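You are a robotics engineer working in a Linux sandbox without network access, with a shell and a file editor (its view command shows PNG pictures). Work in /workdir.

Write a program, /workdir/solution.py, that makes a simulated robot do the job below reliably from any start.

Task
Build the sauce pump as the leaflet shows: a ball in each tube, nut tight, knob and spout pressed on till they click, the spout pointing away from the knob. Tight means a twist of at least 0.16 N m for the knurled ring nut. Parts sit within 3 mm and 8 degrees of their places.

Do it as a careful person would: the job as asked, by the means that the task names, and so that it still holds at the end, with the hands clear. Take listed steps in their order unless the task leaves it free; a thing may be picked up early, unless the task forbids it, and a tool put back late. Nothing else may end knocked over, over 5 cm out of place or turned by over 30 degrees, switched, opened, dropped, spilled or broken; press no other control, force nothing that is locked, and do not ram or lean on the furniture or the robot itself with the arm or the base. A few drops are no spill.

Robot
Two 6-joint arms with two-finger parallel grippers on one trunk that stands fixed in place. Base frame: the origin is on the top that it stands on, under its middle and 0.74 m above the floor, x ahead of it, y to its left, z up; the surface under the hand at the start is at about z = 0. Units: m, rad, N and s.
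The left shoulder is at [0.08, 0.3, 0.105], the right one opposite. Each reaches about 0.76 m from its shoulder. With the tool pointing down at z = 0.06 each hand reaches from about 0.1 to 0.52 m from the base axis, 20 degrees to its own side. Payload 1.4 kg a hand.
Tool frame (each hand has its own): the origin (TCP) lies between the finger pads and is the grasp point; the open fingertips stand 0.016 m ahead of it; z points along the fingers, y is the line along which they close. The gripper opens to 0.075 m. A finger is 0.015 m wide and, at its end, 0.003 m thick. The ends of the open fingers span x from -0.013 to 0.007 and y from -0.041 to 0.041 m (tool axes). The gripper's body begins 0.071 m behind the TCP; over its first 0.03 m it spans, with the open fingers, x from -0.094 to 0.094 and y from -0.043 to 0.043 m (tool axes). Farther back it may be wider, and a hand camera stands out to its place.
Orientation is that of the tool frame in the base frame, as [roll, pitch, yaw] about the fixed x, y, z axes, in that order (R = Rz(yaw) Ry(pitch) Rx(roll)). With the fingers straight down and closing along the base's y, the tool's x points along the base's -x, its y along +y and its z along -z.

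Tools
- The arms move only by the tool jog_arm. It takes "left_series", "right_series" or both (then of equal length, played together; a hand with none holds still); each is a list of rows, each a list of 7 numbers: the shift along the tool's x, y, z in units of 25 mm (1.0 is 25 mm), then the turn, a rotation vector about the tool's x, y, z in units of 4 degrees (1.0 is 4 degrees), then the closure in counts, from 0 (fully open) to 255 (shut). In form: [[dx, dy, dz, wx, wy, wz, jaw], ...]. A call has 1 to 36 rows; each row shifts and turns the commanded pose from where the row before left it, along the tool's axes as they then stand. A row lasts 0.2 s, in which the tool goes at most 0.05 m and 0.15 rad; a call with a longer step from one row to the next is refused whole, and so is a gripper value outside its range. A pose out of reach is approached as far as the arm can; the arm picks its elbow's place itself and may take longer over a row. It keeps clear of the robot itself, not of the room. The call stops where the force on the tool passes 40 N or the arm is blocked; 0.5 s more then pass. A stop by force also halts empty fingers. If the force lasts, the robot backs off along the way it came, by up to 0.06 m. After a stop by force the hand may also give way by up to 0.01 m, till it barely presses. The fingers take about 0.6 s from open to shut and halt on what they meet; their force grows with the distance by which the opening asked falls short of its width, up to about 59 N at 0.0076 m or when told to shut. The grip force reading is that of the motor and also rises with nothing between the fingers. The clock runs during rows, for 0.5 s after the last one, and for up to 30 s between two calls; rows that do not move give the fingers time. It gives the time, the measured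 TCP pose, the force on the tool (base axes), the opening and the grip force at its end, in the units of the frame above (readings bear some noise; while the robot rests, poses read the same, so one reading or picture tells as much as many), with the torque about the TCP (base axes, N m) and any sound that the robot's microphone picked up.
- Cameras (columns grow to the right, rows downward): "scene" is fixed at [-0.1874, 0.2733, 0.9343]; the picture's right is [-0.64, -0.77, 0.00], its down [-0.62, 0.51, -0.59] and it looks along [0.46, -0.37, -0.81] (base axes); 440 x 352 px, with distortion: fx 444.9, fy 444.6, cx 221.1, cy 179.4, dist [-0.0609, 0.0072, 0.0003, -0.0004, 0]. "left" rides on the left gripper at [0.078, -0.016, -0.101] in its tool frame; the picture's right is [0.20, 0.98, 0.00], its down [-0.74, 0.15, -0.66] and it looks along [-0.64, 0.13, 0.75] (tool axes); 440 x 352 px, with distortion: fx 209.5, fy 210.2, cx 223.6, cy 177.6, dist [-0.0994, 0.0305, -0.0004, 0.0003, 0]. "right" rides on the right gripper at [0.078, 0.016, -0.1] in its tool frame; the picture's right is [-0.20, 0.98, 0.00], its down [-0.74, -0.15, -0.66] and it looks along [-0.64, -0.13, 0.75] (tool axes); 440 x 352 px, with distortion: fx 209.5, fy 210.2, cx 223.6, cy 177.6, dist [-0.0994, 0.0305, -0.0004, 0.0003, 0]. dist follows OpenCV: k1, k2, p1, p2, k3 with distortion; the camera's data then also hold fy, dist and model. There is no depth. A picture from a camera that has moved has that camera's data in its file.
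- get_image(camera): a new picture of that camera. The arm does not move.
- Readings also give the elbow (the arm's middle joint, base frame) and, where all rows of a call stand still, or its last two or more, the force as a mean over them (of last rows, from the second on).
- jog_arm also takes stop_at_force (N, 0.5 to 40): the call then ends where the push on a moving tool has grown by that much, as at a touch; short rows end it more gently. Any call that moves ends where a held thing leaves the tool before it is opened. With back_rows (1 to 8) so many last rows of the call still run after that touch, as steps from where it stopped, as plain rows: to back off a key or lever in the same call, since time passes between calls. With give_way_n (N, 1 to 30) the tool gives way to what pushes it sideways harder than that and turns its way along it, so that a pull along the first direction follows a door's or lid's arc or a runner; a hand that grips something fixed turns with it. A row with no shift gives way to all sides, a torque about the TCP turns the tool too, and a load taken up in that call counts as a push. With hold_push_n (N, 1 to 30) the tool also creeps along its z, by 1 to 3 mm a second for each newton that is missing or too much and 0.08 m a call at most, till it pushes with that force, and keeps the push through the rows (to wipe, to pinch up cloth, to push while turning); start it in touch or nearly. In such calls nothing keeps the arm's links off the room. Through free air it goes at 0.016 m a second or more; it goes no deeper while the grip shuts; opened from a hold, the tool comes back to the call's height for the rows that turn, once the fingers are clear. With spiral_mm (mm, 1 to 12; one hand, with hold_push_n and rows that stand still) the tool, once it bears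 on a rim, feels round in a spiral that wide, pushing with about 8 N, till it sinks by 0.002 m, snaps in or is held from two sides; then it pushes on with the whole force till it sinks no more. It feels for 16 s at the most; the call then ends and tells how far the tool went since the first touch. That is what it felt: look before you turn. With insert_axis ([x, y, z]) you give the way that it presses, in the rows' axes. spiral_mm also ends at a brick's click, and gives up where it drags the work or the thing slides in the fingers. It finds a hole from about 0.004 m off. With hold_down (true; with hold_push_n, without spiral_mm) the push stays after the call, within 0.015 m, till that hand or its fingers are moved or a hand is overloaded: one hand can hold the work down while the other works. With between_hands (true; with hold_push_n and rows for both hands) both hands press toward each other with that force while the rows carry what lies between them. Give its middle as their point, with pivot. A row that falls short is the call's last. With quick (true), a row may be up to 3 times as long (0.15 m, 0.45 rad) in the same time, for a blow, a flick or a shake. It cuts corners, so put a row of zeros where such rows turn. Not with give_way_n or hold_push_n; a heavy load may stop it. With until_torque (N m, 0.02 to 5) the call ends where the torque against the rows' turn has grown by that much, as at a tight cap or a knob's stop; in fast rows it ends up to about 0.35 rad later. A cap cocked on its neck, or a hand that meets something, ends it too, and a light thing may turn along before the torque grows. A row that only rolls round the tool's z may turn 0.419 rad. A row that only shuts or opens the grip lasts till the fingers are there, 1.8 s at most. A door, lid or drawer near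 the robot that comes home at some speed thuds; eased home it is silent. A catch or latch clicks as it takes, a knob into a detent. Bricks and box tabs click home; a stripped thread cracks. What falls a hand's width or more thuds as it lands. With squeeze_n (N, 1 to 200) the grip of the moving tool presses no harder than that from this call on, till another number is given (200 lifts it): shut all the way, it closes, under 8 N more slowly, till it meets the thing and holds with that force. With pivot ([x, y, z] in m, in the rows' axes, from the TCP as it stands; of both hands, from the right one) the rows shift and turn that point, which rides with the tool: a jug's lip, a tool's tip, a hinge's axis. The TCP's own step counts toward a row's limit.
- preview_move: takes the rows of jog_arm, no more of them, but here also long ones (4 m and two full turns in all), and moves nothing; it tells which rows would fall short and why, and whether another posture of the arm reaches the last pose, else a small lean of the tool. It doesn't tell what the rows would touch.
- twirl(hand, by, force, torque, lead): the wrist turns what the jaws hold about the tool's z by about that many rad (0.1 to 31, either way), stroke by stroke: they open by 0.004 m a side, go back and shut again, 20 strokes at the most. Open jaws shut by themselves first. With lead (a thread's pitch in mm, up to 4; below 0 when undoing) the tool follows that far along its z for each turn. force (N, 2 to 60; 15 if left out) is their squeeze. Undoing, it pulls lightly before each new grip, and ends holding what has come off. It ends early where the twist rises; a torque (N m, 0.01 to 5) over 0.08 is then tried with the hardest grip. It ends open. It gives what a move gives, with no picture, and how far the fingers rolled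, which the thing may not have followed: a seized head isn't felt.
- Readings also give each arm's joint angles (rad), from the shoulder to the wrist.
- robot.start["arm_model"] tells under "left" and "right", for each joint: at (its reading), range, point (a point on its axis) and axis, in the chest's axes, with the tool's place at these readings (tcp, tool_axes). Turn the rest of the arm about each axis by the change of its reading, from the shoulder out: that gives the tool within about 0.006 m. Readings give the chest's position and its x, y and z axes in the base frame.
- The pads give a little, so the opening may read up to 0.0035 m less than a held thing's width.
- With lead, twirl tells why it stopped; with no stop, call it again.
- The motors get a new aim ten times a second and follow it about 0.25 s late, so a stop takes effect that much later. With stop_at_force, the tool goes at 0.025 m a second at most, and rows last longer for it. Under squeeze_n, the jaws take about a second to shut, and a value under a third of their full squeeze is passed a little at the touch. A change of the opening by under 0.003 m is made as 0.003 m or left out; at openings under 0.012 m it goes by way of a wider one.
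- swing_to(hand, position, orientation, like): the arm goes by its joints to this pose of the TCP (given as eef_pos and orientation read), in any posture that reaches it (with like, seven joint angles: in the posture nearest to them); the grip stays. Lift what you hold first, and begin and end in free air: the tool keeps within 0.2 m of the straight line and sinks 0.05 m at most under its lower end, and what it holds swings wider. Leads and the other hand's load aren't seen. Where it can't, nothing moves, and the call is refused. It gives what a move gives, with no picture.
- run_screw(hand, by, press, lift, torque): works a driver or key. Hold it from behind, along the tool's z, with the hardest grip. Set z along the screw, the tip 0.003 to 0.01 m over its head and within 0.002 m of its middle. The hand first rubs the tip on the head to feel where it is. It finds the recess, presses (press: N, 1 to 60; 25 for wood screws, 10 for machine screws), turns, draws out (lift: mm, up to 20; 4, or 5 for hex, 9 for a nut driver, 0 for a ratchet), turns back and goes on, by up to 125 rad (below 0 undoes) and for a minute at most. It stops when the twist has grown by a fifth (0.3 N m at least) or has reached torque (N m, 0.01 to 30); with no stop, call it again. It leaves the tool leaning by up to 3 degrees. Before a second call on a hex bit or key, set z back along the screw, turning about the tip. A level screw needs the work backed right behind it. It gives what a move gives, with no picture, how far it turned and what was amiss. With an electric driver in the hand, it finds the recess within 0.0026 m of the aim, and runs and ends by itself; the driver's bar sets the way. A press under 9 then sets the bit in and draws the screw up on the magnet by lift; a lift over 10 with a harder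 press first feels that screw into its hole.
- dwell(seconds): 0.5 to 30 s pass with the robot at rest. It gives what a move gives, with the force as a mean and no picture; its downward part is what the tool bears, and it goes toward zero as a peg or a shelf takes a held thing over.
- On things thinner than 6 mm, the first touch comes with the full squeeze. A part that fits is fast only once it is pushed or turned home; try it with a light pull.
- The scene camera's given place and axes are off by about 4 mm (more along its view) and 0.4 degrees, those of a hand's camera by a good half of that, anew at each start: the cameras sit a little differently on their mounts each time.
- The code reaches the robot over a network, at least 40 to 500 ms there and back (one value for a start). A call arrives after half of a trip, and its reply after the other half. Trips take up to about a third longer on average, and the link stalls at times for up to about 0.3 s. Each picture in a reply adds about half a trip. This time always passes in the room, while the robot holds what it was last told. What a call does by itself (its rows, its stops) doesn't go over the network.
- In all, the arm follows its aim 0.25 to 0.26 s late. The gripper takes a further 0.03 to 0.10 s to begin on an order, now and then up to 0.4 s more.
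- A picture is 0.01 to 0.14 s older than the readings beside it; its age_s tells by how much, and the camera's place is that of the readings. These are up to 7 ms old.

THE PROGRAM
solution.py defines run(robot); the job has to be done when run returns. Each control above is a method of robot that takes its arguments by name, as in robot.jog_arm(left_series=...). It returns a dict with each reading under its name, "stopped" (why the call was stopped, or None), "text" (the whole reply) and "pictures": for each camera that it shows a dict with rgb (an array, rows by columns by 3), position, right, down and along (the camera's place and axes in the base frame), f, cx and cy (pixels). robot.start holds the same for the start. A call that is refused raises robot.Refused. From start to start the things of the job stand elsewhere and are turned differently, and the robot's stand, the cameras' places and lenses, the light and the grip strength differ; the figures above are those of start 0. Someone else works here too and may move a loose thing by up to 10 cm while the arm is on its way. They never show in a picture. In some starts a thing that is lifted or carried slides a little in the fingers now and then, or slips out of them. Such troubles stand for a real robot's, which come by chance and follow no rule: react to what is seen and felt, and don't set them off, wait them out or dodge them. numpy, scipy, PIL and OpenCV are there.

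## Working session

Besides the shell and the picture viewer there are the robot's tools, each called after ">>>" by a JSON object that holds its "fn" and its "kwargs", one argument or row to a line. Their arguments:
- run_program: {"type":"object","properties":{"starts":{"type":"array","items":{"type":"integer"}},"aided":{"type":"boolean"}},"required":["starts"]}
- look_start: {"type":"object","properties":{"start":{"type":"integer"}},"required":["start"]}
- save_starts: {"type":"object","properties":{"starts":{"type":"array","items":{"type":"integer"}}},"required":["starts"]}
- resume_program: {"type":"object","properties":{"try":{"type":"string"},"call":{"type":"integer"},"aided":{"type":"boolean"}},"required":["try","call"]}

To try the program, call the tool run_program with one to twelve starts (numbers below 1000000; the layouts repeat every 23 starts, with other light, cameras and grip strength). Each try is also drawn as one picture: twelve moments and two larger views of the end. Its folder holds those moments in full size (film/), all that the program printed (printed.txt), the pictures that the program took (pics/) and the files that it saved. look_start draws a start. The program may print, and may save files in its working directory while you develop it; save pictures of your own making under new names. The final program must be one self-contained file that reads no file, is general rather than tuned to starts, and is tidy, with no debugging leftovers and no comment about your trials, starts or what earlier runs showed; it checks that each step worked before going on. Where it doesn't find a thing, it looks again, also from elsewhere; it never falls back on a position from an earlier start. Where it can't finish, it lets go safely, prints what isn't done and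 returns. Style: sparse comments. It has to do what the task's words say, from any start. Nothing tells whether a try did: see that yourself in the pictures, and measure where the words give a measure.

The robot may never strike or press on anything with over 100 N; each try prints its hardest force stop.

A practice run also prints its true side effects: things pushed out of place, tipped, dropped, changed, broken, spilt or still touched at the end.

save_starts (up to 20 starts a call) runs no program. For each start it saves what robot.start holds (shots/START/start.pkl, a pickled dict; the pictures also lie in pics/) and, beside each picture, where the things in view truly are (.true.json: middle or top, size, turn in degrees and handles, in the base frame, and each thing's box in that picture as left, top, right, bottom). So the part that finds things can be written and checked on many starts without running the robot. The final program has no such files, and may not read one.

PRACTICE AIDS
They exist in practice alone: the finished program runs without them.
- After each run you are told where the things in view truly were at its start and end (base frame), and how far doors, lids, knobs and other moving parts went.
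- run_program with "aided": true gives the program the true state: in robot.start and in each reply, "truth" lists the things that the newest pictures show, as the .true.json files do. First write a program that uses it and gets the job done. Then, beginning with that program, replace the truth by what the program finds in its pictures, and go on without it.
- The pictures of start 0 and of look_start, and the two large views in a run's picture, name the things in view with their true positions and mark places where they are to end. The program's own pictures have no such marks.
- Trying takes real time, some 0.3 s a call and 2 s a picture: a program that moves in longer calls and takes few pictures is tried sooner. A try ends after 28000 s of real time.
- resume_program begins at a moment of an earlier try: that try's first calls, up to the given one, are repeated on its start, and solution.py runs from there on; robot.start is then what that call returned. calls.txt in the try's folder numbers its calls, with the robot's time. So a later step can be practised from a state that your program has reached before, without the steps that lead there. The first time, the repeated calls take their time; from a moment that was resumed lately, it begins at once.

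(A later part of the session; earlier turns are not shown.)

```bash
cd /workdir && cat dev/p_main.py dev/trace.py && cat dev/pl.py && (time dev/py pl.py 1 5) 2>&1 | tail -50
```

```text
def run(robot):
    job=start_dev(robot,RESUME[0] if RESUME else None)
    try:
        for k,(name,step) in enumerate(job.steps()):
            if RESUME and k<RESUME[1]: continue
            dump(job,f'state{k}.pkl');say('==== STEP',k,name)
            for attempt in range(8):
                try:
                    job.recover();step();break
                except Trouble as e:
                    say('TROUBLE',e);dump(job,f'trouble{_R.n}.pkl')
                    if attempt==7: raise
            say('truth',truth_line())
            if k==1:
                for x in (BIG_TUBE,SMALL_TUBE): job.peer(put(job.one(BODY).T,np.array([x,0,TUBE_TOP])))
            if k==0: say('things',[t.kind.name+_nm(t.T) for t in job.things])
        dump(job,f'state{k+1}.pkl');say('==== STEP',k+1,'end')
    except Exception as e:
        dump(job,'fail.pkl');say(''.join(_tb.format_exc().splitlines(True)[-(1 if isinstance(e,Trouble) else 9):]));print('failed',name,repr(e))
    print('cpu',round(_time.process_time()),'calls',_R.n)

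_out=None;_R=None;_depth=[0]
def say(*a):
    global _out
    if _out is None: _out=open('dev.txt','w')
    print(f'{_R.n:4d} {_R.t:6.1f} {_time.process_time():5.1f}',' '*_depth[0],*a,file=_out,flush=True)
def _nm(o):
    if isinstance(o,Thing): return o.kind.name
    if isinstance(o,(Kind,Arm)): return o.name
    if isinstance(o,(float,np.floating)): return f'{o:.3f}'
    if isinstance(o,(int,bool,np.bool_,np.integer,str)) or o is None: return str(o)
    if isinstance(o,tuple): return '('+' '.join(map(_nm,o))+')'
    if isinstance(o,np.ndarray) and o.shape==(4,4): return f'T{(o[:3,3]*1000).round(1)}l{np.degrees(lean(o)):.0f}y{np.degrees(yaw(o)):.0f}'
    if isinstance(o,Seat): return 'seat' if o.base else 'spare'
    return '.'
def _wrap(cls,name,after=None,enter=False):
    f=getattr(cls,name)
    def g(s,*a,**k):
        if enter: say('>',name,*map(_nm,a))
        _depth[0]+=1
        try: r=f(s,*a,**k)
        except Trouble as e:
            _depth[0]-=1
            if not getattr(e,'told',0): say('!!',name,e);e.told=1
            raise
        _depth[0]-=1
        if not enter or r is not None: say(name,*map(_nm,a),'=',_nm(r),*(after(s,r,*a) if after else ()))
        return r
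    setattr(cls,name,g)
_sup={};_fit=fit
def fit(items,S):
    r=_fit(items,S)
    for it,x,s,l in zip(items,r[0],r[3],r[4]): _sup[it[1]]=(s,l,size(x[:3])*1000,r[5])
    return r
_obs=Belief.observe
def _observe(s,view,things,sure=False):
    _sup.clear();r=_obs(s,view,things,sure)
    view.note=getattr(view,'note','')+' '+' '.join(f"{t.kind.name[:4]}{'+' if ok else '-'}{_sup[t.kind.shape][0]*100:.0f}"+(f'/{_sup[t.kind.shape][2]:.1f}mm' if len(things)==1 else '') for t,ok in r.items())
    if not hasattr(view,'n'): view.n=_R.n
    _pk.dump((view.n,view.T,[(t.kind.name,t.where()) for t in s.things],view.free.shape),_shots);_shots.flush()
    return r
Belief.observe=_observe
_wrap(Scout,'look',lambda s,r,*a:[s.views[-1].note,*(['held',_nm(a[0].held.T)] if a[0].held else [])])
_wrap(Scout,'best_guess');_wrap(Belief,'calibrate',lambda s,r,V:[round(sum(v.found for v in V)),sum(v.found>0 for v in V),len(V)]);_wrap(Hands,'plan',lambda s,r,*a:[_nm(r[1])])
_wrap(Arm,'reach',lambda s,r,T,*a:['miss',(gap(s.tool(),T)[:3]*1000).round(1),'bias',(s.bias*1000).round()])
_wrap(Arm,'set_jaw',lambda s,r,*a:['w',round(s.width*1000,1)])
_wrap(Hands,'height');_wrap(Hands,'stroke');_wrap(Hands,'round_grip',lambda s,r,*a:[_nm(r[1][0]),len(r[1])] if r[0] else []);_wrap(Hands,'swivel');_wrap(Job,'peer',enter=True);_wrap(Scout,'look_over',enter=True)
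for _n in ('inspect',): _wrap(Job,_n,enter=True)
for _n in ('locate','pick','lower','sink','release','press'):
    if hasattr(Hands,_n): _wrap(Hands,_n,enter=True)
_read=Arm.read
def _rd(s,reply):
    _read(s,reply)
    if _R and (reply.get('stopped') or any(w in reply['text'].lower() for w in ('sound','click','thud','hear','crack'))): say('TEXT',reply.get('stopped'),[l for l in reply['text'].splitlines() if l.startswith('heard')])
Arm.read=_rd
def start_dev(robot,resume=None):
    global _R,_shots
    _R=Logged(robot);_shots=open('shots.pkl','wb')
    return Job(_R) if resume is None else undump(resume,_R)
def truth_line():
    return ' | '.join(f"{KINDS[o['name']].name} {o['centre'][:2]} {o['foot_top_z']} y{o['yaw']:.0f} t{o['tilt']}" for o in getattr(_R,'last',[]) if o['name'] in KINDS and o['foot_top_z'][1]>.012 and KINDS[o['name']] not in(LEAFLET,BOARD) and any(size(np.subtract(o['centre'],p['centre'])[:2])<.08 for p in _R.last if p['name']=='sauce crock'))
"""offline dry run of the job with the truth in place of pictures"""
from rp import *
from fake import Fake
import sys,time,traceback
class J(Job):
    def look(s,arm,focus=None): s.views.append(None);return True
    def sight(s,arm,t): return True
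    def grip(s,arm,thing,G,hold):
        arm.jaw=255*(1-hold.width/OPEN);arm.width=hold.width;thing.lay,thing.hand,thing.hold,thing.contact,arm.held=thing.T,arm,hold,np.zeros(3),thing;thing.T=inv(G)
    def peer(s,m):
        n=len(s.views);Job.peer(s,m);s.note.append('p' if len(s.views)>n else 'NOPEER')
    def hush(s): s.arms[0].heard=''
    def press(s,arm): s.arms[0].heard='snap'
    def inspect(s,t): pass
    def stroke(s,arm,path,tw):
        s.ns=getattr(s,'ns',0)+1;arm.drive(path)
        if s.ns==2: s.one(NUT).T=over(s.one(NUT).T,-.009)
        return s.ns>1,len(path)-1
    def round_grip(s,thing,c,w,turns):
        arm,G=Job.round_grip(s,thing,c,w,turns);s.note.append(f"R{np.degrees(turns[-1]):.0f}"+(f"{arm.name[0]}{180-np.degrees(lean(G[0])):.0f}" if arm else 'x'));return arm,G
    def has_hold(s,arm): return True
    def height(s,*a): return 0
    def touch_up(s,arm,thing,goal,tol): arm.drive(arm.line(goal()))
    def plan(s,thing,seat):
        r=Job.plan(s,thing,seat)
        if thing.hand is None: s.note.append(f"{r[0].name[0]}{180-np.degrees(lean(r[4].poses()[r[5]]@r[1])):.0f}"+('' if r[4] is seat else '~'))
        return r
def setup(n):
    j=J(Fake(n));j.rim=ConvexHull([[-.05,-.8],[.75,-.8],[.75,.55],[-.05,.55]]).equations;j.note=[]
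    for a in j.arms: a.first_view=View(j.robot.start['pictures'][a.name],a,[]);a.usable=True;a.errors[:]=0;a.sag=lambda q:0;a.drive=(lambda a:lambda path,*x,**k:(setattr(a,'goal',np.atleast_2d(path)[-1]),setattr(a,'q',a.goal)))(a);a.set_jaw=(lambda a:lambda o,s=None:(setattr(a,'width',o if s is None else .046),setattr(a,'jaw',255*(1-o/OPEN))))(a);a.aim_known=True
    tr=alltruth(n)
    try: tr=tr+[o for o in pickle.load(open('/workdir/dev/extra.pkl','rb'))[n%23] if not any(p['name']==o['name'] and size(np.subtract(p['centre'],o['centre']))<.004 for p in tr)]
    except Exception: pass
    for o in tr:
        k=KINDS.get(o['name'])
        if k is None: continue
        T=tpose(o)
        if k is BALL: T=shift(*o['centre'][:2],.01*(o['centre'][2]>.012))
        elif o['tilt']>3:
            R=about(2,np.radians(o['yaw']))@about(*((1,np.radians(o['tilt'])) if k is not SPOUT or o['tilt']<60 else (0,np.radians(o['tilt']))))
            T=shift(*(o['centre']-put(R,k.shape.middle)))@R;T=over(T,max(0,-put(T,k.corners)[:,2].min()))
        j.add(k,T,resting(.001))
    if not j.all_of(LEAFLET): j.add(LEAFLET,shift(.637,-.093)@about(2,np.radians(-75)),resting(.001))
    return j
if __name__=='__main__':
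  for n in map(int,sys.argv[1:]):
    j=setup(n);t0=time.time();out=[]
    for name,step in j.steps()[1:]:
        j.note=[]
        try: step()
        except Trouble as e:
            j.note.append('!'+str(e)[4:])
            for a in j.arms:
                if a.held: j.things.remove(a.held);a.held=None
                a.goal=a.q=j.stance(a,0);a.parked=True
        except (ValueError,IndexError) as e: j.note.append('?'+(str(e)[:30] if 'empty' not in str(e) else ''))
        out.append(name[:3]+':'+','.join(j.note))
    print(n,' '.join(out),round(time.time()-t0),flush=True)
1 bod:l30 bal:r8,p bal:? spr:r15,p plu:r22 lid:l10~,r25 nut:l30 nut:R-90r6 fir:r22 sec:r22 kno:r22 kno:R0r24 spo:r67 spo:R130x,R78r36,!right arm finds no free way han: 29
5 bod:r22 bal:r22,p bal:r8,p spr:r15,p plu:r22 lid:l45 nut:r22 nut:R-90r12 fir:r30 sec:r22 kno:r22 kno:R0r24 spo:r7~,r67 spo:R70r60,R0r6 han: 31

real	0m59.689s
user	0m59.341s
sys	0m0.312s
```

```bash
cd /workdir && cat src/85_hands.py
```

```text
# ---------------------------------------------------------------- handling things

TIPS = np.array([[0.006, 0, 0.016], [-0.009, 0, 0.016], [-0.02, 0, 0]])
HOVER = 0.05
HOPS = np.array([(0, 0), (0, 0), (2.2, 0), (-2.2, 0), (0, 2), (0, -2), (4.2, 0), (-4.2, 0)]) / 1000
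TIGHT = 0.36  # N m at the wrist; well over what is asked, since the reading is rough


class Seat:
    """Where a part is to go: poses in the frame of a base thing, each with a cost.

    It comes down from `clear` above them and meets a close fit at `entry`, round the top of `guide` if there is one.
    """

    def __init__(self, base, T, entry, clear=None, cost=0.0, guide=None, tolerance=0.0008):
        self.tolerance, self.aside = tolerance, np.zeros(2)
        self.base, self.T, self.entry, self.clear, self.guide = base, T, entry, clear or entry, guide
        self.cost = cost + np.zeros(len(T))

    def poses(self):
        return self.T if self.base is None else self.base.T @ self.T


class Grasps:
    """Ways to grip a kind that rests at T: the tool's poses in its frame, the holds and the costs."""

    def __init__(self, kind, T, ground):
        rows = []
        for hold in kind.holds:
            frame = T @ hold.frame
            level = np.arctan2(-frame[2, 1], -frame[2, 0]) if abs(frame[2, 2]) < 0.97 and not hold.flat else 0.0
            a = grid(level + all_round(2 if hold.flat else 24), np.radians(np.arange(-150, 151, 5 if hold.flat else 7.5)))
            G = about(2, a[:, 0]) @ about(1, np.pi + a[:, 1]) @ shift(0.002)
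            W = frame @ G
            down = np.maximum(-W[:, 2, 2], 0.1)
            depth = np.maximum((ground + 0.001 - put(W, TIPS)[..., 2].min(1)) / down, hold.deepest)
            depth = np.maximum(depth, (-hold.below - put(G, TIPS)[..., 2].min(1)) / np.maximum(-G[:, 2, 2], 0.3))
            swing = (np.cross(put(T, kind.shape.middle) - frame[:3, 3], UP) * W[:, :3, 1]).sum(1)
            cost = hold.cost + 1.5 * (1 - down) + 4 * abs(W[:, 2, 1]) + 150 * kind.mass * abs(swing) + (depth / 0.012) ** 4
            good = (down > 0.45) & (abs(W[:, 2, 1]) < 0.55) & (depth < 0.0135)
            rows.append(((hold.frame @ G @ shift(z=-depth))[good], cost[good], np.full(good.sum(), hold)))
        self.T, self.cost, self.holds = (np.concatenate(part) for part in zip(*rows))


def strain(arm, poses, least=0.05):
    """A cost for the arm's taking all of these poses of the tool, and its joint readings at the first."""
    q = np.array([arm.solve(T, exact=False) for T in poses])
    room = leeway(q).min(0)
    cost = 0.06 / np.maximum(room, 0.01) + 0.5 * (q[0, ..., 4] - np.pi / 2) ** 2 + 0.4 * q[0, ..., 1].clip(0) ** 2
    cost = cost + 3 * np.maximum(poses[0][..., 2, :3] @ arm.mount[:3, 2] + 0.4, 0)  # a level view tells little
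    return np.where(room > least, cost, np.inf), q


def over(T, height):
    return shift(z=height) @ T


class Hands(Scout):
    """Picks things up and puts them into their seats."""

    def __init__(self, robot):
        super().__init__(robot)
        self.built = []

    def pick_costs(self, arm, T, grasps, check=True):
        """The cost of each grasp of a thing at T, and the opening that it leaves room for."""
        W = T[..., None, :, :] @ grasps.T
        cost, q = strain(arm, [W, W @ shift(z=-HOVER), over(W, 0.03)])
        cost, opening = cost + grasps.cost, np.zeros(cost.shape)
        if check:
            clearance, best = self.obstacles(arm, parked=True), np.full(len(cost), np.inf)
            widths = np.array([hold.width for hold in grasps.holds])
            for width, spare in grid(np.unique(widths), [0.02, 0.012, 0.007]):
                i = np.flatnonzero(np.isfinite(cost) & (widths == width) & (best > 0.3))
                if len(i):
                    exact = arm.solve(W[i])
                    room = clearance(exact, width + spare, tips=0.008)
                    room = np.minimum(room, clearance((exact + q[1, i]) / 2, width + spare, tips=0.008))
                    tight = np.where(room > 0.001, 0.004 / np.maximum(room, 1e-4) - 0.4, np.inf)
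                    opening[i[tight < best[i]]] = width + spare
                    best[i] = np.minimum(best[i], tight)
            cost = cost + best
        return cost, opening

    def seat_costs(self, arm, seat, G, least=0.06):
        W = seat.poses()[:, None] @ G
        cost, q = strain(arm, [W, over(W, seat.clear + 0.012)], least)
        return cost + seat.cost[:, None] + 1.5 * (1 + W[..., 2, 2]), q

    def best_place(self, arm, thing, seat, G, widths, cost, least=0.06):
        """The cheapest pair of a seat's pose and a grasp that leaves the hand clear: cost and both indices."""
        total, q = self.seat_costs(arm, seat, G, least)
        total, clearance, best = total + cost, self.obstacles(arm, [thing], parked=True), (np.inf, 0, 0)
        order = np.argsort(total.ravel())[:min(np.isfinite(total).sum(), 1500)]
        for first in range(0, len(order), 60):
            m, g = np.unravel_index(order[first:first + 60], total.shape)
            if total[m[0], g[0]] > best[0] - 0.1:
                break
            for width in np.unique(widths[g]):
                i, j = m[widths[g] == width], g[widths[g] == width]
                W = over(seat.poses()[i] @ G[j], 0.003)
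                room = np.minimum(clearance(arm.solve(W), width + 0.008, tips=0.008), clearance(q[1, i, j], width))
                value = np.where(room > 0, total[i, j] + 0.002 / np.maximum(room, 0.001), np.inf)
                best = min(best, (value.min(), i[value.argmin()], j[value.argmin()]))
        return best

    def spare_places(self, thing):
        """Free places on the table for a thing to be gripped anew, in the rest that is nearest to how it lies."""
        kind, T = thing.kind, thing.where() if thing.hand is None else thing.lay
        if T[2, 2] > 0.6 and kind is not SPOUT:
            T = np.eye(4)
        T = shift(*-put(T, kind.shape.middle)[:2], -put(T, kind.corners)[:, 2].min()) @ T
        spots = RANDOM.uniform([0.1, -0.55, 0], [0.5, 0.4, 0], (900, 3))
        M = pose(spots) @ about(2, RANDOM.uniform(0, 2 * np.pi, len(spots))) @ T
        taken = cKDTree(np.vstack([put(t.where(), t.kind.points)[:, :2] for t in self.things if t is not thing]
                                  + [circle(0.07, 0, x, y)[:, :2] for x, y in ((0, 0), (0.06, 0.3), (0.06, -0.3))]))
        P = put(M, kind.corners)
        room = taken.query(P[..., :2], distance_upper_bound=0.07)[0].clip(0, 0.07).min(1)
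        room = np.minimum(room, taken.query(spots[:, :2])[0] - 0.7 * size(P - spots[:, None])[..., :2].min(1))
        good = np.flatnonzero((room > 0.02) & self.on_table(P).all(1) & (self.before_wall(spots) > 0.22))[:120]
        return Seat(None, M[good], 0, 0.02, 0.03 / room[good], tolerance=0.002), Grasps(kind, T, 0.0)

    def plan(self, thing, seat):
        """The next leg of the cheapest way into the seat: arm, grasp, hold, opening, seat and the index of its pose."""
        if thing.hand is None:
            grasps = Grasps(thing.kind, thing.T, float(self.ground(put(thing.T, thing.kind.holds[0].frame[:3, 3]))))
            G, holds, least = grasps.T, grasps.holds, 0.06
            picks = {arm: self.pick_costs(arm, thing.T, grasps) for arm in self.arms if arm.usable}
        else:
            G, holds, least = inv(thing.T)[None], [thing.hold], 0.015
            picks = {thing.hand: (np.zeros(1), np.zeros(1))}
        widths = np.array([hold.width for hold in holds])

        def legs(to, extra):
            places = [(self.best_place(arm, thing, to, G, widths, cost, least), arm) for arm, (cost, _) in picks.items()]
            return [(cost + extra, arm, G[g], holds[g], picks[arm][1][g], to, m) for (cost, m, g), arm in places]

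        options = legs(seat, 0)
        if min(option[0] for option in options) > (6 if thing.hand is None else 20):
            spare, again = self.spare_places(thing)
            onward = [self.pick_costs(arm, spare.T, again, False)[0] + self.seat_costs(arm, seat, again.T)[0].min(0)
                      for arm in self.arms if arm.usable]
            spare.cost += np.min(onward, (0, 2), initial=40)
            options += legs(spare, 0.5)
        best = min(options, key=lambda option: option[0])
        if not np.isfinite(best[0]):
            raise Trouble(f"no hand can take the {thing.kind.name} to its place")
        return best[1:]

    def sight(self, arm, thing):
        """Makes sure that a thing is where it is thought to be, give or take a little."""
        if self.look(arm, thing):
            return True
        if thing.hand is None:
            self.loosen([thing], resting(0.004, 0 if thing.kind.lathed else 0.08))
        elif thing.kind is not BALL:
            self.loosen([thing], [0.005, 0, 0.005, 0.03, 0.2, 0.05], thing.contact)
        there = self.observe(self.views[-1], [thing], thing.hand is not None).get(thing)
        if there:
            thing.missed_in = None
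        return there

    def watch(self, place):
        """Stops the work if a thing is missing that may now be in the way at this place."""
        for thing in self.things:
            if thing.missed_in and size((thing.T[:3, 3] - place)[:2]) < 0.25:
                raise Trouble(f"the {thing.kind.name} has moved")

    def pick(self, arm, thing, G, hold, opening):
        self.come_over(arm, thing, thing.T @ G @ shift(z=-HOVER), opening)
        self.touch_up(arm, thing, lambda: thing.T @ G @ shift(z=-0.022), 0.002)
        self.touch_up(arm, thing, lambda: thing.T @ G, 0.0013)
        self.grip(arm, thing, G, hold)
        arm.trail = []
        arm.drive(arm.line(over(arm.frames(arm.goal)[3], 0.03), 0.008))
        arm.trail = []
        self.check_hold(arm)

    def touch_up(self, arm, thing, goal, tolerance):
        """Goes to a pose near the thing, till a look from there agrees."""
        for _ in range(3):
            arm.reach(goal(), tolerance)
            if thing.hand is None:
                self.look(arm, thing)
                thing.missed_in = None
            else:
                self.check_hold(arm)
            self.watch(arm.tool()[:3, 3])
            if size(gap(arm.tool(), goal())[:3]) < 1.4 * tolerance:
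                break

    def grip(self, arm, thing, G, hold):
        tool = arm.tool()
        arm.set_jaw(0, thing.kind.squeeze)
        if abs(arm.width - hold.width + 0.0015) > 0.004:
            self.release(arm, hold.width + 0.02)
            thing.missed_in = self.views[-1]
            raise Trouble(f"the fingers missed the {thing.kind.name}")
        meant = inv(G) @ hold.frame
        T = nudge(meant, gap(meant, inv(tool) @ thing.T @ hold.frame) * [1, 0, 1, 0, 1, 0]) @ inv(hold.frame)
        thing.lay, thing.hand, thing.hold, thing.contact, arm.held = thing.T, arm, hold, meant[:3, 3], thing
        droop = 0.01 + 0.3 * thing.kind.mass
        spans = [0.0012, 0.0003, 0.0012] + [0 if thing.kind is BALL else turn for turn in (droop, droop + 0.02, droop)]
        self.reset(thing, T, spans, thing.contact)

    def has_hold(self, arm):
        return arm.width > max(arm.held.hold.width - 0.007, 0.0006)

    def check_hold(self, arm):
        if not self.has_hold(arm):
            raise Trouble(f"the {arm.held.kind.name} has slipped out")
        self.sight(arm, arm.held)

    def release(self, arm, opening):
        thing = arm.held
        if thing is not None:
            T, thing.hand, arm.held = thing.where(), None, None
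            self.reset(thing, T, np.repeat([0.002, 0.03 * (thing.kind is not BALL)], 3))
            arm.bias = arm.bias / 2
        arm.set_jaw(opening)

    def withdraw(self, arm, far=HOVER):
        """Backs the open hand off along its fingers, as far as the arm can."""
        start = arm.frames(arm.goal)[3]
        path = arm.solve(start @ shift(z=-np.arange(0.01, far + 0.005, 0.01)))
        path = path[np.cumprod(leeway(path) > 0) > 0]
        if len(path):
            arm.drive(path)
        arm.trail = []

    def aligned(self, arm, seat, index, height):
        """The tool's pose that has the held thing so high over its seat."""
        thing, T = arm.held, seat.poses()[index]
        if seat.guide is not None:
            top = put(seat.guide.T, 2 * seat.guide.kind.shape.middle)
            T = shift(*(top - T[:3, 3])[:2] * np.clip(height / seat.entry, 0, 1)) @ T
        return shift(*seat.aside, height) @ T @ inv(thing.T)

    def lower(self, arm, seat, index):
        """Brings the held thing over its seat, feels it into the fit and lets it down."""
        self.park(self.other(arm))
        self.travel(arm, arm.solve(self.aligned(arm, seat, index, seat.clear + 0.012)))
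        self.check_hold(arm)
        self.watch(seat.poses()[index][:3, 3])
        if seat.clear > seat.entry + 0.01:
            self.touch_up(arm, arm.held, lambda: self.aligned(arm, seat, index, seat.clear + 0.006), 0.002)
        depth = about(2, yaw(arm.tool()))[:2, :2]
        for hop in HOPS:
            seat.aside = depth @ hop
            self.touch_up(arm, arm.held, lambda: self.aligned(arm, seat, index, seat.entry + 0.005), seat.tolerance)
            if self.sink(arm, seat, index, max(seat.entry - 0.007, 0), 0.003) and self.sink(arm, seat, index, 0, 0.006):
                return
            arm.drive(arm.line(self.aligned(arm, seat, index, seat.entry + 0.008), 0.005), shake=1.0)
            self.unsettle()
        raise Trouble(f"the {arm.held.kind.name} does not go in")

    def height(self, arm, seat, index):
        return arm.held.where()[2, 3] - seat.poses()[index][2, 3]

    def sink(self, arm, seat, index, to, slack):
        """Lets the held thing down to a height over its seat, circling with a light push where it catches."""
        for radius in (0.0015, 0.0025, 0.0035, None):
            left = self.height(arm, seat, index)
            while left > to + 0.001:
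                heights = np.linspace(left, max(to, left - 0.016), 7)[1:]
                arm.drive(arm.solve(np.array([self.aligned(arm, seat, index, h) for h in heights])), shake=1.5)
                left = self.height(arm, seat, index)
                if heights[-1] == to or left > heights[-1] + 0.007:
                    break
            if left < to + slack or (not seat.entry and left < 0.006):
                return True
            if radius and seat.entry:
                a = np.linspace(0, 3 * np.pi, 16)
                ring = shift(*(radius * np.sin(np.linspace(0.5, np.pi, 16)) ** 0.5 * [np.cos(a), np.sin(a)]))
                path = arm.solve(ring @ self.aligned(arm, seat, index, left - 0.002))
                arm.drive(path, arm.effort(path, -2 * UP, arm.held.T[:3, 3]), shake=1.5)
        return False

    def unsettle(self):
        """Allows for the crock having been pushed a little, with all that is in it."""
        self.loosen(self.built, [0.001, 0.001, 0, 0, 0, 0.015])
        for thing in self.built[1:]:
            self.loosen([thing], [0.0004, 0.0004, 0.0002, 0.004, 0.004, 0.006 * (not thing.kind.lathed)])

    def bring(self, thing, seat):
        """Takes a thing to its seat, by way of the table if it needs another grip, and keeps hold of it there."""
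        for _ in range(8):
            arm, G, hold, opening, to, index = self.plan(thing, seat)
            if thing.hand is None:
                self.pick(arm, thing, G, hold, opening)
                continue
            self.lower(arm, to, index)
            if to is seat:
                return arm, index
            self.leave(arm)
            self.watch(thing.T[:3, 3])
        raise Trouble(f"the {thing.kind.name} does not come into a good grip")

    def put_down(self, arm):
        thing = arm.held
        spare = self.spare_places(thing)[0]
        cost, index, _ = self.best_place(arm, thing, spare, inv(thing.T)[None], np.array([thing.hold.width]), 0, 0.015)
        if not np.isfinite(cost):
            raise Trouble(f"there is no room for the {thing.kind.name}")
        self.lower(arm, spare, index)
        self.leave(arm)

    def leave(self, arm):
        """Lets go of a thing that has been set on the table."""
        thing = arm.held
        self.release(arm, thing.hold.width + 0.02)
        self.withdraw(arm)
        self.rest(thing, thing.T, 0.003)
        if not self.sight(arm, thing):
            thing.miss(self.views[-1])

    def round_grip(self, thing, centre, width, turns):
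        """The best arm, and its tool's poses about a point, to grip an upright thing and turn it through these angles."""
        a = grid(all_round(48), np.radians(np.arange(-60, 61, 6)))
        G = about(2, a[:, :1] + turns) @ about(1, np.pi + a[:, 1:]) @ shift(0.002)
        W, options = shift(*centre) @ G, []
        for arm in (each for each in self.arms if each.usable):
            with_it, without = (self.obstacles(arm, skip, parked=True) for skip in ([], [thing]))
            cost, q = strain(arm, [W, W @ shift(z=-0.02)])
            smooth = (abs(np.diff(q[0], axis=1)) < 0.5).all((1, 2))
            cost = np.where(smooth, cost.mean(1) + 3 * abs(a[:, 1]), np.inf)
            i = np.argsort(cost)[:min(np.isfinite(cost).sum(), 400)]
            if len(i):
                near = np.minimum(*(with_it(arm.solve(T), width + 0.02) for T in (W[i, 0], W[i, 0] @ shift(z=-0.02))))
                for k, room in list(zip(i[near > 0.002], near[near > 0.002]))[:60]:
                    room = min(room, without(arm.solve(W[k]), width + 0.02).min())
                    if room > 0.002:
                        options.append((cost[k] + 0.008 / room, arm, G[k]))
        return min(options, key=lambda option: option[0], default=(0, None, None))[1:]

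    def come_over(self, arm, thing, T, opening):
        self.park(self.other(arm))
        arm.jaw, planned = 255 * (1 - opening / OPEN), thing.T
        self.travel(arm, arm.solve(T))
        there = self.sight(arm, thing)
        if there is False or not (there or thing in self.built):
            thing.miss(self.views[-1])
        self.watch(planned[:3, 3])
        if size(gap(planned, thing.T)[:3]) > 0.008:
            raise Trouble(f"the {thing.kind.name} is not quite where it was")

    def swivel(self, arm, angle):
        """Turns the held thing about its upright axis."""
        axis, turns = shift(*arm.held.where()[:3, 3]), np.linspace(0, angle, int(abs(angle) / 0.07) + 2)[1:]
        path = arm.solve(axis @ about(2, turns) @ inv(axis) @ arm.frames(arm.goal)[3])
        if (leeway(path) < -0.02).any():
            raise Trouble(f"the {arm.name} arm does not reach")
        arm.drive(path, shake=1.0)

    def stroke(self, arm, path, twist):
        """Turns along the path, pressing lightly, till the twist is high. Tells whether it was, and how far it got."""
        lead, done, width = arm.effort(path, -5 * UP, np.zeros(3)), 0, arm.width
        while done < len(path) - 1 and twist <= TIGHT and arm.width > width - 0.002:
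            part = slice(done + 1, done + (2 if twist > 0.18 else 4))
            arm.drive(path[part], lead[part])
            done += len(path[part])
            twist = STIFFNESS[5] * (-arm.side * (arm.aim - lead[done] - arm.q)[5] - FRICTION[5])
        arm.drive(arm.q)
        return twist > TIGHT, done

    def clicked(self):
        return any(sound in arm.heard for arm in self.arms for sound in ("snap", "click"))

    def press(self, arm):
        """Pushes the held thing straight down, ever harder, till it clicks."""
        start, point, force = arm.frames(arm.goal)[3], arm.held.T[:3, 3], 0
        while force < 38 and not self.clicked():
            force += 3
            path = arm.solve(over(start, np.full(4, put(arm.tool(), point)[2] - put(start, point)[2])))
            arm.drive(path, arm.effort(path, -force * UP, point), shake=1.0)
        path = np.linspace(arm.goal, arm.solve(over(start, -0.002)), 6)
        arm.drive(path, arm.effort(path, np.outer(np.linspace(-force, 0, 6), UP), point))
```

```bash
cd /workdir && cat src/80_find.py
```

```text
# ---------------------------------------------------------------- finding things

CELLS = grid(np.arange(-0.1, 0.95, 0.02), np.arange(-0.9, 0.9, 0.02), [0])
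PROP = Shape([block((-215, -96, 0), (215, 110, 5)), block((-215, 50, 255), (215, 60, 265))], step=10)
FIXTURES = [(Shape([skin], step=8), np.eye(4)) for skin in (
    lathe([(72, 0), (72, 20)]), lathe([(34, 0), (34, 300)], -20),
    *(block((20, y - 104, 0), (100, y + 104, 14)) for y in (-300, 300)),
    *(lathe([(45, 0), (45, 120)], 60, y) for y in (-300, 300)))]


def tint(view, table, colour):
    """How well each pixel has the colour, judged against the table's."""
    if colour == "steel":
        return view.matte / np.float32(255)
    red, light, blue = np.moveaxis(chroma(cv2.GaussianBlur(view.rgb, (0, 0), 0.8)) - table, -1, 0)

    def near(r, b):
        return np.exp(-((red - r) ** 2 + (blue - b) ** 2) / 0.009)

    if colour == "red":
        return np.clip((red - 0.5) / 0.3, 0, 1)
    return near(*TAN) if colour == "tan" else near(0.11, 0.15) * np.clip((light + 0.2) / 0.3, 0, 1)


class Clues:
    """The edges and colours of a view that no known thing explains."""

    def __init__(self, view, kind, things, table):
        self.view, self.kind = view, kind
        taken, back = np.uint8(~view.free), inv(view.T)
        known = [(t.kind.shape, t.where()) for t in things if t.kind is not BOARD or kind is CROCK]
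        for shape, T in view.others + FIXTURES + known + [(PROP, t.T) for t in things if t.kind is LEAFLET]:
            view.cover(taken, put(back @ T, shape.P), 3)
        rims = np.zeros_like(taken)
        for T in (t.T for t in things if t.kind is BOARD):
            uv = view.project(put(T, BOARD.shape.P[view.visible_edges(BOARD.shape, T, [])]))
            for spot in np.round(uv[view.sees(uv)]).astype(int).tolist():
                cv2.circle(rims, spot, 2, 1, -1)
        self.open = np.float32(taken == 0)
        self.tint = np.float32(tint(view, table, kind.colour) * self.open)
        self.field = np.float32(view.edge_field(kind.shape.layer) * (self.open * (rims == 0))[..., None])

    def spots(self, heights):
        """Points at some of these heights that lie on the edges of coloured patches."""
        weights = (size(self.field) ** 2 * cv2.dilate(self.tint, np.ones((3, 3))) ** 2).ravel().astype(float) + 1e-12
        heights = heights[:int(5 * weights.sum()) + 1]
        pixel = RANDOM.choice(len(weights), len(heights), p=weights / weights.sum())
        rays = self.view.rays(np.c_[pixel % self.open.shape[1], pixel // self.open.shape[1]])
        far = (heights - self.view.T[2, 3]) / rays[:, 2]
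        return (self.view.T[:3, 3] + rays * far[:, None])[(far > 0) & (far < 0.45 + 4 * self.kind.shape.radius)]

    def vote(self, P):
        uv = self.view.project(P)
        return pick(cv2.dilate(self.tint, np.ones((3, 3))) - 0.4 * self.open, uv)[:, 0] * self.view.sees(uv)

    def worth(self, T):
        """How much the view can tell of the kind at the poses T."""
        middle = put(inv(self.view.T) @ T, self.kind.shape.middle)
        inside = (abs(self.view.lens(middle) - [220, 125]) < [220, 125] + 200 * self.kind.shape.radius / size(middle)[:, None])
        return inside.all(1) * np.minimum((0.27 + 2 * self.kind.shape.radius) / size(middle), 1.15) ** 2

    def rate(self, T, blur, points=48):
        """Over the samples of each pose: the share that shows, and the sums of edge and of colour found."""
        kind, M = self.kind, inv(self.view.T) @ T
        directions, index = np.unique(((inv(M)[:, :3, 3] - kind.shape.middle) @ DIRECTIONS.T).argmax(1), return_inverse=True)
        samples = np.array([kind.aspect(d)[:, :points] for d in directions])[index]
        edge, ahead, face, halo = np.moveaxis(self.view.lens(put(np.float32(M)[:, None], samples)), 1, 0)
        along = size(ahead - edge)
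        along /= along.sum(1, keepdims=True) + 1e-9
        field = cv2.GaussianBlur(self.field, (0, 0), blur) * max(blur, 1.3)
        found = np.clip(-(pick(field, edge) * doubled(unit(ahead - edge))).sum(2), -0.5, 1)
        shown = pick(self.open, edge)[..., 0] * along
        smooth = cv2.GaussianBlur(self.tint - 0.5 * self.open, (0, 0), blur / 2)
        colour = (pick(smooth, face) - 0.6 * (pick(smooth, halo) + 0.5 * pick(self.open, halo))).mean((1, 2))
        return shown.sum(1), (found * along).sum(1), colour


def merit(clues, T, blur, points=48):
    total, weight = np.zeros(len(T)), np.full(len(T), 0.5)
    for clue in clues:
        worth = clue.worth(T)
        i = np.flatnonzero(worth > 0.15)
        if len(i):
            shown, edge, colour = clue.rate(T[i], blur, points)
            total[i] += worth[i] * (edge - 0.25 * shown + 0.9 * colour)
            weight[i] += worth[i] * shown
    return total / np.sqrt(weight * (weight + 2))


def distinct(T, score, keep, apart, each):
    """The best poses, with at most so many of them in any one cell."""
    order = np.argsort(-score)[:40 * keep]
    cell = np.round(T[order, :2, 3] / apart) @ [1, 1000]
    rank = np.tril(cell[:, None] == cell).sum(1)
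    return order[rank <= each][:keep]


class Scout(Room):
    """Looks for the things."""

    def __init__(self, robot):
        super().__init__(robot)
        self.views, self.table, self.rim = [], {}, None

    def on_table(self, P):
        far = np.min([size(P[..., :2] - [0.06, 0.3 * arm.side]) for arm in self.arms], 0)
        inside = (P[..., :2] @ self.rim[:, :2].T + self.rim[:, 2]).max(-1) < -0.01
        for leaflet in self.all_of(LEAFLET):
            inside &= (self.before_wall(P) > 0.175) | (abs((P - leaflet.T[:3, 3]) @ leaflet.T[:3, 0]) > 0.24)
        return inside & (far > 0.08) & (size(P[..., :2]) > 0.075) & (P[..., 0] > 0.02) & (self.before_wall(P) > 0.08)

    def note_table(self):
        """Learns the table's colour in each camera, and from that how far the table goes."""
        middle = (abs(CELLS[:, :2] - [0.3, 0]) < [0.2, 0.45]).all(1)
        seen = [(v, v.sees(v.project(CELLS)) & (size(CELLS - v.T[:3, 3]) < 0.9), chroma(pick(v.rgb, v.project(CELLS))))
                for v in self.views]
        for arm in {v.arm for v in self.views}:
            self.table[arm] = np.median(np.vstack([c[ok & middle] for v, ok, c in seen if v.arm is arm]), 0)
        votes = sum(ok * np.where(size((c - self.table[v.arm])[:, ::2]) < 0.07, 1, -1) for v, ok, c in seen)
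        top = cv2.morphologyEx(np.uint8(votes > 0).reshape(len(np.unique(CELLS[:, 0])), -1), cv2.MORPH_OPEN, np.ones((3, 3)))
        self.rim = ConvexHull(CELLS[(top.ravel() > 0) | middle, :2]).equations

    def part_from_ground(self, views):
        for board in self.all_of(BOARD):
            for view in views:
                view.part_from_ground(self.table[view.arm], board.T)

    def hunt(self, kind, views, skip, near, count, finest):
        """The likeliest poses of a kind in the views, best first, each with its merit."""
        known = [t for t in self.things if t is not skip and not t.missed_in]
        clues = [Clues(view, kind, known, self.table[view.arm]) for view in views]
        boards = [t.T for t in known if t.kind is BOARD]
        taken = cKDTree(np.vstack([POLE[:1, :2]] + [put(t.where(), t.kind.points)[:, :2] for t in known if t.kind is not BOARD]))
        odds = np.array([0.5] + [0.5 / (len(kind.rests) - 1)] * (len(kind.rests) - 1) if len(kind.rests) > 1 else [1])

        def grounded(T, lift):
            near_board = sum((abs(put(inv(B), put(T, kind.shape.middle))[:, :2]) < [0.135, 0.08]).all(1) for B in boards)
            lift = np.clip(lift, 0, 0.016 * near_board * (kind.shape.radius < 0.07))
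            T[:, 2, 3] += lift - put(T, kind.corners)[..., 2].min(1) * (kind is not LEAFLET) - T[:, 2, 3] * (kind is LEAFLET)
            return T, lift

        def allowed(T):
            middle = put(T, kind.shape.middle)
            for crock in (t.T for t in known if t.kind is CROCK):
                middle[(abs(put(inv(crock), middle)[:, :2]) < [0.072, 0.047]).all(1)] = 0
            for board in boards * (kind is BALL):
                middle[(size(put(inv(board), middle)[:, None, :2] * 1000 - PEGS[:, :2]) < PEGS[:, 2] + 4).any(1)] = 0
            good = self.on_table(middle) & (taken.query(middle[:, :2], distance_upper_bound=0.01)[0] > 0.0055 * kind.lathed)
            return good & (near is None or size(middle[:, :2] - near[0][:2]) < near[1])

        rest = RANDOM.choice(len(odds), count, p=odds)
        T = about(2, RANDOM.uniform(0, 2 * np.pi, count)) @ kind.rests[rest]
        T = nudge(T, RANDOM.normal(size=(count, 6)) * kind.wobble[rest, None] * [0, 0, 0, 1, 1, 0])
        T[:, 2, 3] = -put(T, kind.corners)[..., 2].min(1)
        P = put(T, RANDOM.choice(kind.shape.P, (count, 1)))[:, 0]
        spots = np.vstack([clue.spots(P[:, 2] + 0.01 * RANDOM.integers(2, size=count) * bool(boards)) for clue in clues])
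        spots = spots[self.on_table(spots) & (near is None or size(spots[:, :2] - near[0][:2]) < near[1] + kind.shape.radius)]
        votes = np.maximum(sum(clue.vote(spots) for clue in clues), 0) ** 2 if len(spots) else np.zeros(1)
        if not votes.any():
            return []
        spots, order = RANDOM.choice(spots, count, p=votes / votes.sum()), np.argsort(P[:, 2])
        i = order[np.searchsorted(P[order, 2], spots[:, 2] - RANDOM.uniform(0, 0.01, count)).clip(0, count - 1)]
        i = np.where(RANDOM.random(count) < 0.3, np.arange(count), i)
        (T, lift), rest = grounded(shift(*(spots - P[i])[:, :2].T) @ T[i], RANDOM.choice([0, 0.01], count)), rest[i]
        coarsest = float(np.clip(kind.shape.radius * 70, 1.3, 7))
        for stage, keep in enumerate((150, 80, 50, 30, 20, 5)):
            blur = coarsest * (finest / coarsest) ** (stage / 5)
            score = merit(clues, T, blur, 24 if stage == 0 else 48) - 10 * ~allowed(T)
            best = distinct(T, score, keep, 0.03, max(keep // 6, 1))
            if keep == 5:
                return [(score[i], T[i], kind.wobble[rest[i]]) for i in best]
            i = np.r_[best, RANDOM.choice(best, 1000)]
            step = RANDOM.normal(size=(len(i), 6)) * blur * 0.0016 * RANDOM.uniform(0.3, 1, (len(i), 1))
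            step[:len(best)] = 0
            step[:, 3:] /= kind.shape.radius * 0.7
            step[:, 3:5] *= kind.wobble[rest[i], None] > 0
            centre = shift(*kind.shape.middle)
            (T, lift), rest = grounded(nudge(T[i] @ centre, step) @ inv(centre), lift[i] + step[:, 2]), rest[i]

    def confirm(self, kind, T, wobble, views, skip=None, spread=0.0):
        """Fits a pose that the hunt gave. Returns the share of the outline found, its length, and the fitted pose."""
        others = [(t.kind.shape, t.where()) for t in self.things if t is not skip and not t.missed_in]
        hull = put(T, kind.hull)
        views = sorted(views, key=lambda v: -v.sees(v.project(hull)).mean() / size(hull.mean(0) - v.T[:3, 3]) ** 2)[:5]
        turn = 0.003 / kind.shape.radius
        spans = np.r_[[0.003 + spread / 4] * 3, [turn * (wobble > 0) + 0.001 + spread] * 2, turn + spread]
        own = doubt(T, spans, hull.mean(0))
        camera = [doubt(T, np.repeat([0.0007, 0.002], 3), v.T[:3, 3]) for v in views]
        S = np.kron(np.ones((len(views),) * 2), own) + block_diag(*camera)
        x, _, _, support, length, _ = fit([(v, kind.shape, T, others) for v in views], S)
        return support @ length / (length.sum() + 1e-9), length.sum(), nudge(T, length @ x / (length.sum() + 1e-9))

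    def best_guess(self, kind, views, skip=None, near=None, spread=0.0, count=8000):
        """Merit, share of the outline found, pose and wobble of the best find."""
        finds = [(0.0, 0.0, None, 0.0)]
        for score, T, wobble in self.hunt(kind, views, skip, near, count, 3 if spread else 1.2)[:3]:
            support, length, fitted = self.confirm(kind, T, wobble, views, skip, spread)
            if score > 0.02 and length > 30:
                finds.append((score, support, T if spread else fitted, wobble))
        return max(finds, key=lambda find: find[0] + find[1])

    def rest(self, thing, T, across):
        """Takes a thing to lie on the table or the board, at about T."""
        kind = thing.kind
        if size(T[:3, 3] - thing.T[:3, 3]) > 0.01:
            thing.blind_spots = []
        if kind.lathed and kind.flips and T[2, 2] < 0:
            T = T @ about(0, np.pi) @ shift(z=-2 * kind.shape.middle[2])
        turn = 0.0 if kind.lathed else across / kind.shape.radius
        if lean(T) < 0.12:
            T = shift(T[0, 3], T[1, 3], 0.01 * (T[2, 3] > 0.005)) @ about(2, yaw(T))
            spans = resting(across, turn) if kind.shape.radius > 0.035 else [across, across, 0.001, 0.01, 0.01, 0]
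            self.reset(thing, T, spans)
        else:
            self.reset(thing, T, np.repeat([across, across / kind.shape.radius], 3), put(T, kind.shape.middle))

    def look(self, arm, focus=None):
        """Takes a picture and measures all that shows in it. Tells whether the thing in focus is there."""
        view = self.photograph(arm)
        self.part_from_ground([view])
        if arm.held is not None:
            self.loosen([arm.held], [0.0003, 0.0001, 0.0003, 0.005, 0.01, 0.005], np.zeros(3))
        apart = [t for t in self.things if t is focus or t.hand is not None]
        seen = self.observe(view, [t for t in self.things if t not in apart])
        for thing in apart:
            seen.update(self.observe(view, [thing]))
        for thing, there in seen.items():
            if there:
                thing.missed_in = None
            elif thing.hand is None:
                thing.miss(view)
        self.views = self.views[-39:] + [view]
        return seen.get(focus)

    def coverage(self, view, cameras, cells):
        """How well cameras like that of the view, at these poses, show the cells."""
        Q, eye = put(inv(cameras), cells), cameras[..., None, :3, 3]
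        good = view.sees(view.lens(Q)) * np.minimum(0.27 / np.maximum(Q[..., 2], 0.01), 1) ** 2
        for crock in self.all_of(CROCK):
            for z in (0.03, 0.07, CROCK_TOP):
                P = put(inv(crock.T), cells + (eye - cells) * z / eye[..., 2:])
                good = good * ((abs(P[..., :2]) > [0.08, 0.055]).any(-1) | (cells[:, 2] > 0.1))
        return good * np.minimum(unit(eye - cells)[..., 2] / 0.75, 1) ** 2

    def look_at(self, cells, need, near=0.24, far=0.4, arms=None, focus=None):
        """Moves to where the cells show best, as weighted by their need, and looks."""
        options = []
        for arm in arms or [a for a in self.arms if a.usable]:
            q, cameras = self.outlooks(arm, cells[RANDOM.choice(len(cells), 300, p=need / need.sum())], near, far, 8000)
            high = np.flatnonzero(arm.frames(q)[3][:, 2, 3] > TALLEST + 0.04)[:300]
            gain = self.coverage(arm.first_view, cameras[high], cells) @ need
            gain *= 1 if arm.held is None else 0.01 / max(arm.held.kind.shape.radius, 0.02)
            gain *= (1 if arm.parked else 1.3) / (1 + 0.4 * size((q[high] - arm.q) * SWEEP))
            order = np.argsort(-gain)
            i = self.first_clear(arm, q[high[order]], 0.02, TALLEST)
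            if i is not None:
                options.append((gain[order[i]], arm, q[high[order[i]]]))
        if not options:
            raise Trouble("no camera gets a view")
        _, arm, q = max(options, key=lambda option: option[0])
        self.park(self.other(arm))
        self.travel(arm, q)
        return self.look(arm, focus)

    def look_over(self, thing, T):
        """Looks from a new side at the place of a thing at T."""
        corners, radius = put(T, thing.kind.corners), thing.kind.shape.radius
        return self.look_at(corners, np.ones(len(corners)), 0.2 + radius, 0.3 + radius, focus=thing)

    def explore(self, views, near=None, arms=None):
        """Looks at what the views have shown least of."""
        cells = CELLS[self.on_table(CELLS) & (self.before_wall(CELLS) > 0.15)]
        reach = np.min([size(cells[:, :2] - [0.06, 0.3 * a.side]) for a in arms or self.arms], 0)
        need = np.where((reach < 0.58) & (abs(cells[:, 1] + 0.12) < 0.54) & (cells[:, 0] > 0.07), 1, 0.05)
        if near is not None:
            need = np.exp(-(size(cells[:, :2] - near[0][:2]) / near[1]) ** 2)
        for view in views:
            need = need * (1 - 0.6 * self.coverage(view, view.T, cells))
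        most = np.argsort(-need)[:600]
        self.look_at(cells[most], need[most] + 1e-9, arms=arms)

    def locate(self, thing, since, near=None, tries=12):
        """Finds a loose thing in the views from the given one on, with more of them till it is sure."""
        kind, eyed = thing.kind, []
        for attempt in range(tries):
            views = self.views[self.views.index(since) if since in self.views else 0:]
            score, support, T, _ = self.best_guess(kind, views, thing, near, count=5000 if kind.lathed else 10000)
            sureness = score + support - kind.least
            looks = sum(T is not None and size(put(T, kind.shape.middle) - P) < 0.008 for P in eyed)
            if support > kind.least + 0.03 and sureness > (0.42, 0.33, 0.25)[min(looks, 2)] + 0.15 * (kind is BALL):
                self.rest(thing, T, 0.003)
                thing.missed_in = None
                if kind is LID:
                    self.turn_about(thing, views)
                return
            with contextlib.suppress(Trouble):
                if sureness > 0.1 and looks < 3 and attempt % 4 < 3:
                    eyed.append(put(T, kind.shape.middle))
                    self.look_over(thing, T)
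                else:
                    self.explore(views, near)
            if near is not None and attempt > 2:
                near = near[0], near[1] * 1.3
        raise Trouble(f"the {kind.name} is not to be found")

    def landmark(self, kind, views):
        """Finds a large thing in a single view, for which the arm need not be calibrated."""
        def amount(view):
            below = view.rays(grid(np.arange(2, ROWS, 5), np.arange(2, 440, 5))[:, ::-1])[:, 2] < -0.3
            return Clues(view, kind, self.things, self.table[view.arm]).tint[2::5, 2::5].ravel() @ below

        finds = [self.best_guess(kind, [view], spread=0.04, count=5000) for view in sorted(views, key=amount)[-7:]]
        finds = [(score * support ** 2, T) for score, support, T, _ in finds if score > 0.1 and support > 0.45]
        if finds:
            weights, T = (np.array(part) for part in zip(*finds))
            apart = size(T[:, None, :2, 3] - T[:, :2, 3]) + 0.2 * abs(np.sin(yaw(T)[:, None] - yaw(T)))
            self.add(kind, T[(np.exp(-(apart / 0.05) ** 2) @ weights).argmax()], resting(0.025, 0.08))
        return bool(finds)

    def agreement(self, thing, T, views):
        """How many pixels of the outline the views would confirm if the thing lay at T, less those they would not."""
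        others, total = [(t.kind.shape, t.where()) for t in self.things if t is not thing], 0.0
        for view in views:
            _, offset, weight, length = view.evidence(thing.kind.shape, T, view.visible_edges(thing.kind.shape, T, others), 2)
            total += weight @ np.exp(-(offset / 1.5) ** 2) - 0.2 * length
        return total

    def turn_about(self, thing, views):
        """Settles which way round a nearly symmetric thing lies. Tells whether it had to be turned."""
        turned = thing.T @ about(2, np.pi)
        wrong = self.agreement(thing, turned, views) > self.agreement(thing, thing.T, views)
        if wrong:
            thing.T = turned
        return wrong

    def look_round(self, arm):
        for heading, tilt in ((0, 0.8), (0.6, 0.8), (1.1, 0.6)):
            q = self.stance(arm, heading, tilt)
            if self.first_clear(arm, q[None], 0.02, TALLEST) is not None:
                with contextlib.suppress(Trouble):
                    self.travel(arm, q)
                    self.views.append(self.photograph(arm))
                    if arm.first_view is None:
                        arm.first_view, arm.usable = self.views[-1], True
                        self.sight_fingers(arm.first_view)
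        self.note_table()

    def survey(self):
        left, right = self.arms
        for arm in self.arms:
            self.park(arm)
        self.things, self.views = [], []
        self.unlearn()
        self.look_round(left)
        self.landmark(LEAFLET, self.views)
        self.park(left)
        self.look_round(right)
        for arm, count in ((right, 8), (left, 4)):
            for _ in range(count * arm.usable):
                with contextlib.suppress(Trouble):
                    self.explore(self.views, arms=[arm])
        self.note_table()
        self.chart()

    def chart(self):
        for kind in (BOARD, LEAFLET):
            if not self.all_of(kind) and not self.landmark(kind, self.views):
                raise Trouble(f"the {kind.name} is not to be found")
        self.calibrate(self.views)
        self.part_from_ground(self.views)
        for kind in (CROCK, KNOB, LID):
            score, support, T, _ = self.best_guess(kind, self.views)
            if score > 0.3 and support > kind.least:
                self.rest(self.add(kind, T, resting(0)), T, 0.003)
        for _ in range(2):
            self.calibrate(self.views)
            if not any([self.turn_about(t, self.views) for t in self.things if t.kind in (BOARD, LID)]):
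                break
        self.note_table()
        self.part_from_ground(self.views)
        self.things = self.things[:2]
        for kind in (CROCK, KNOB, LID, BODY, PLUNGER, NUT, COLLAR, COLLAR, SPOUT, SPRING, BALL, BALL):
            self.locate(self.add(kind, shift(z=-1), resting(0)), None)
            if kind in (LID, NUT):
                self.review(self.views)
```

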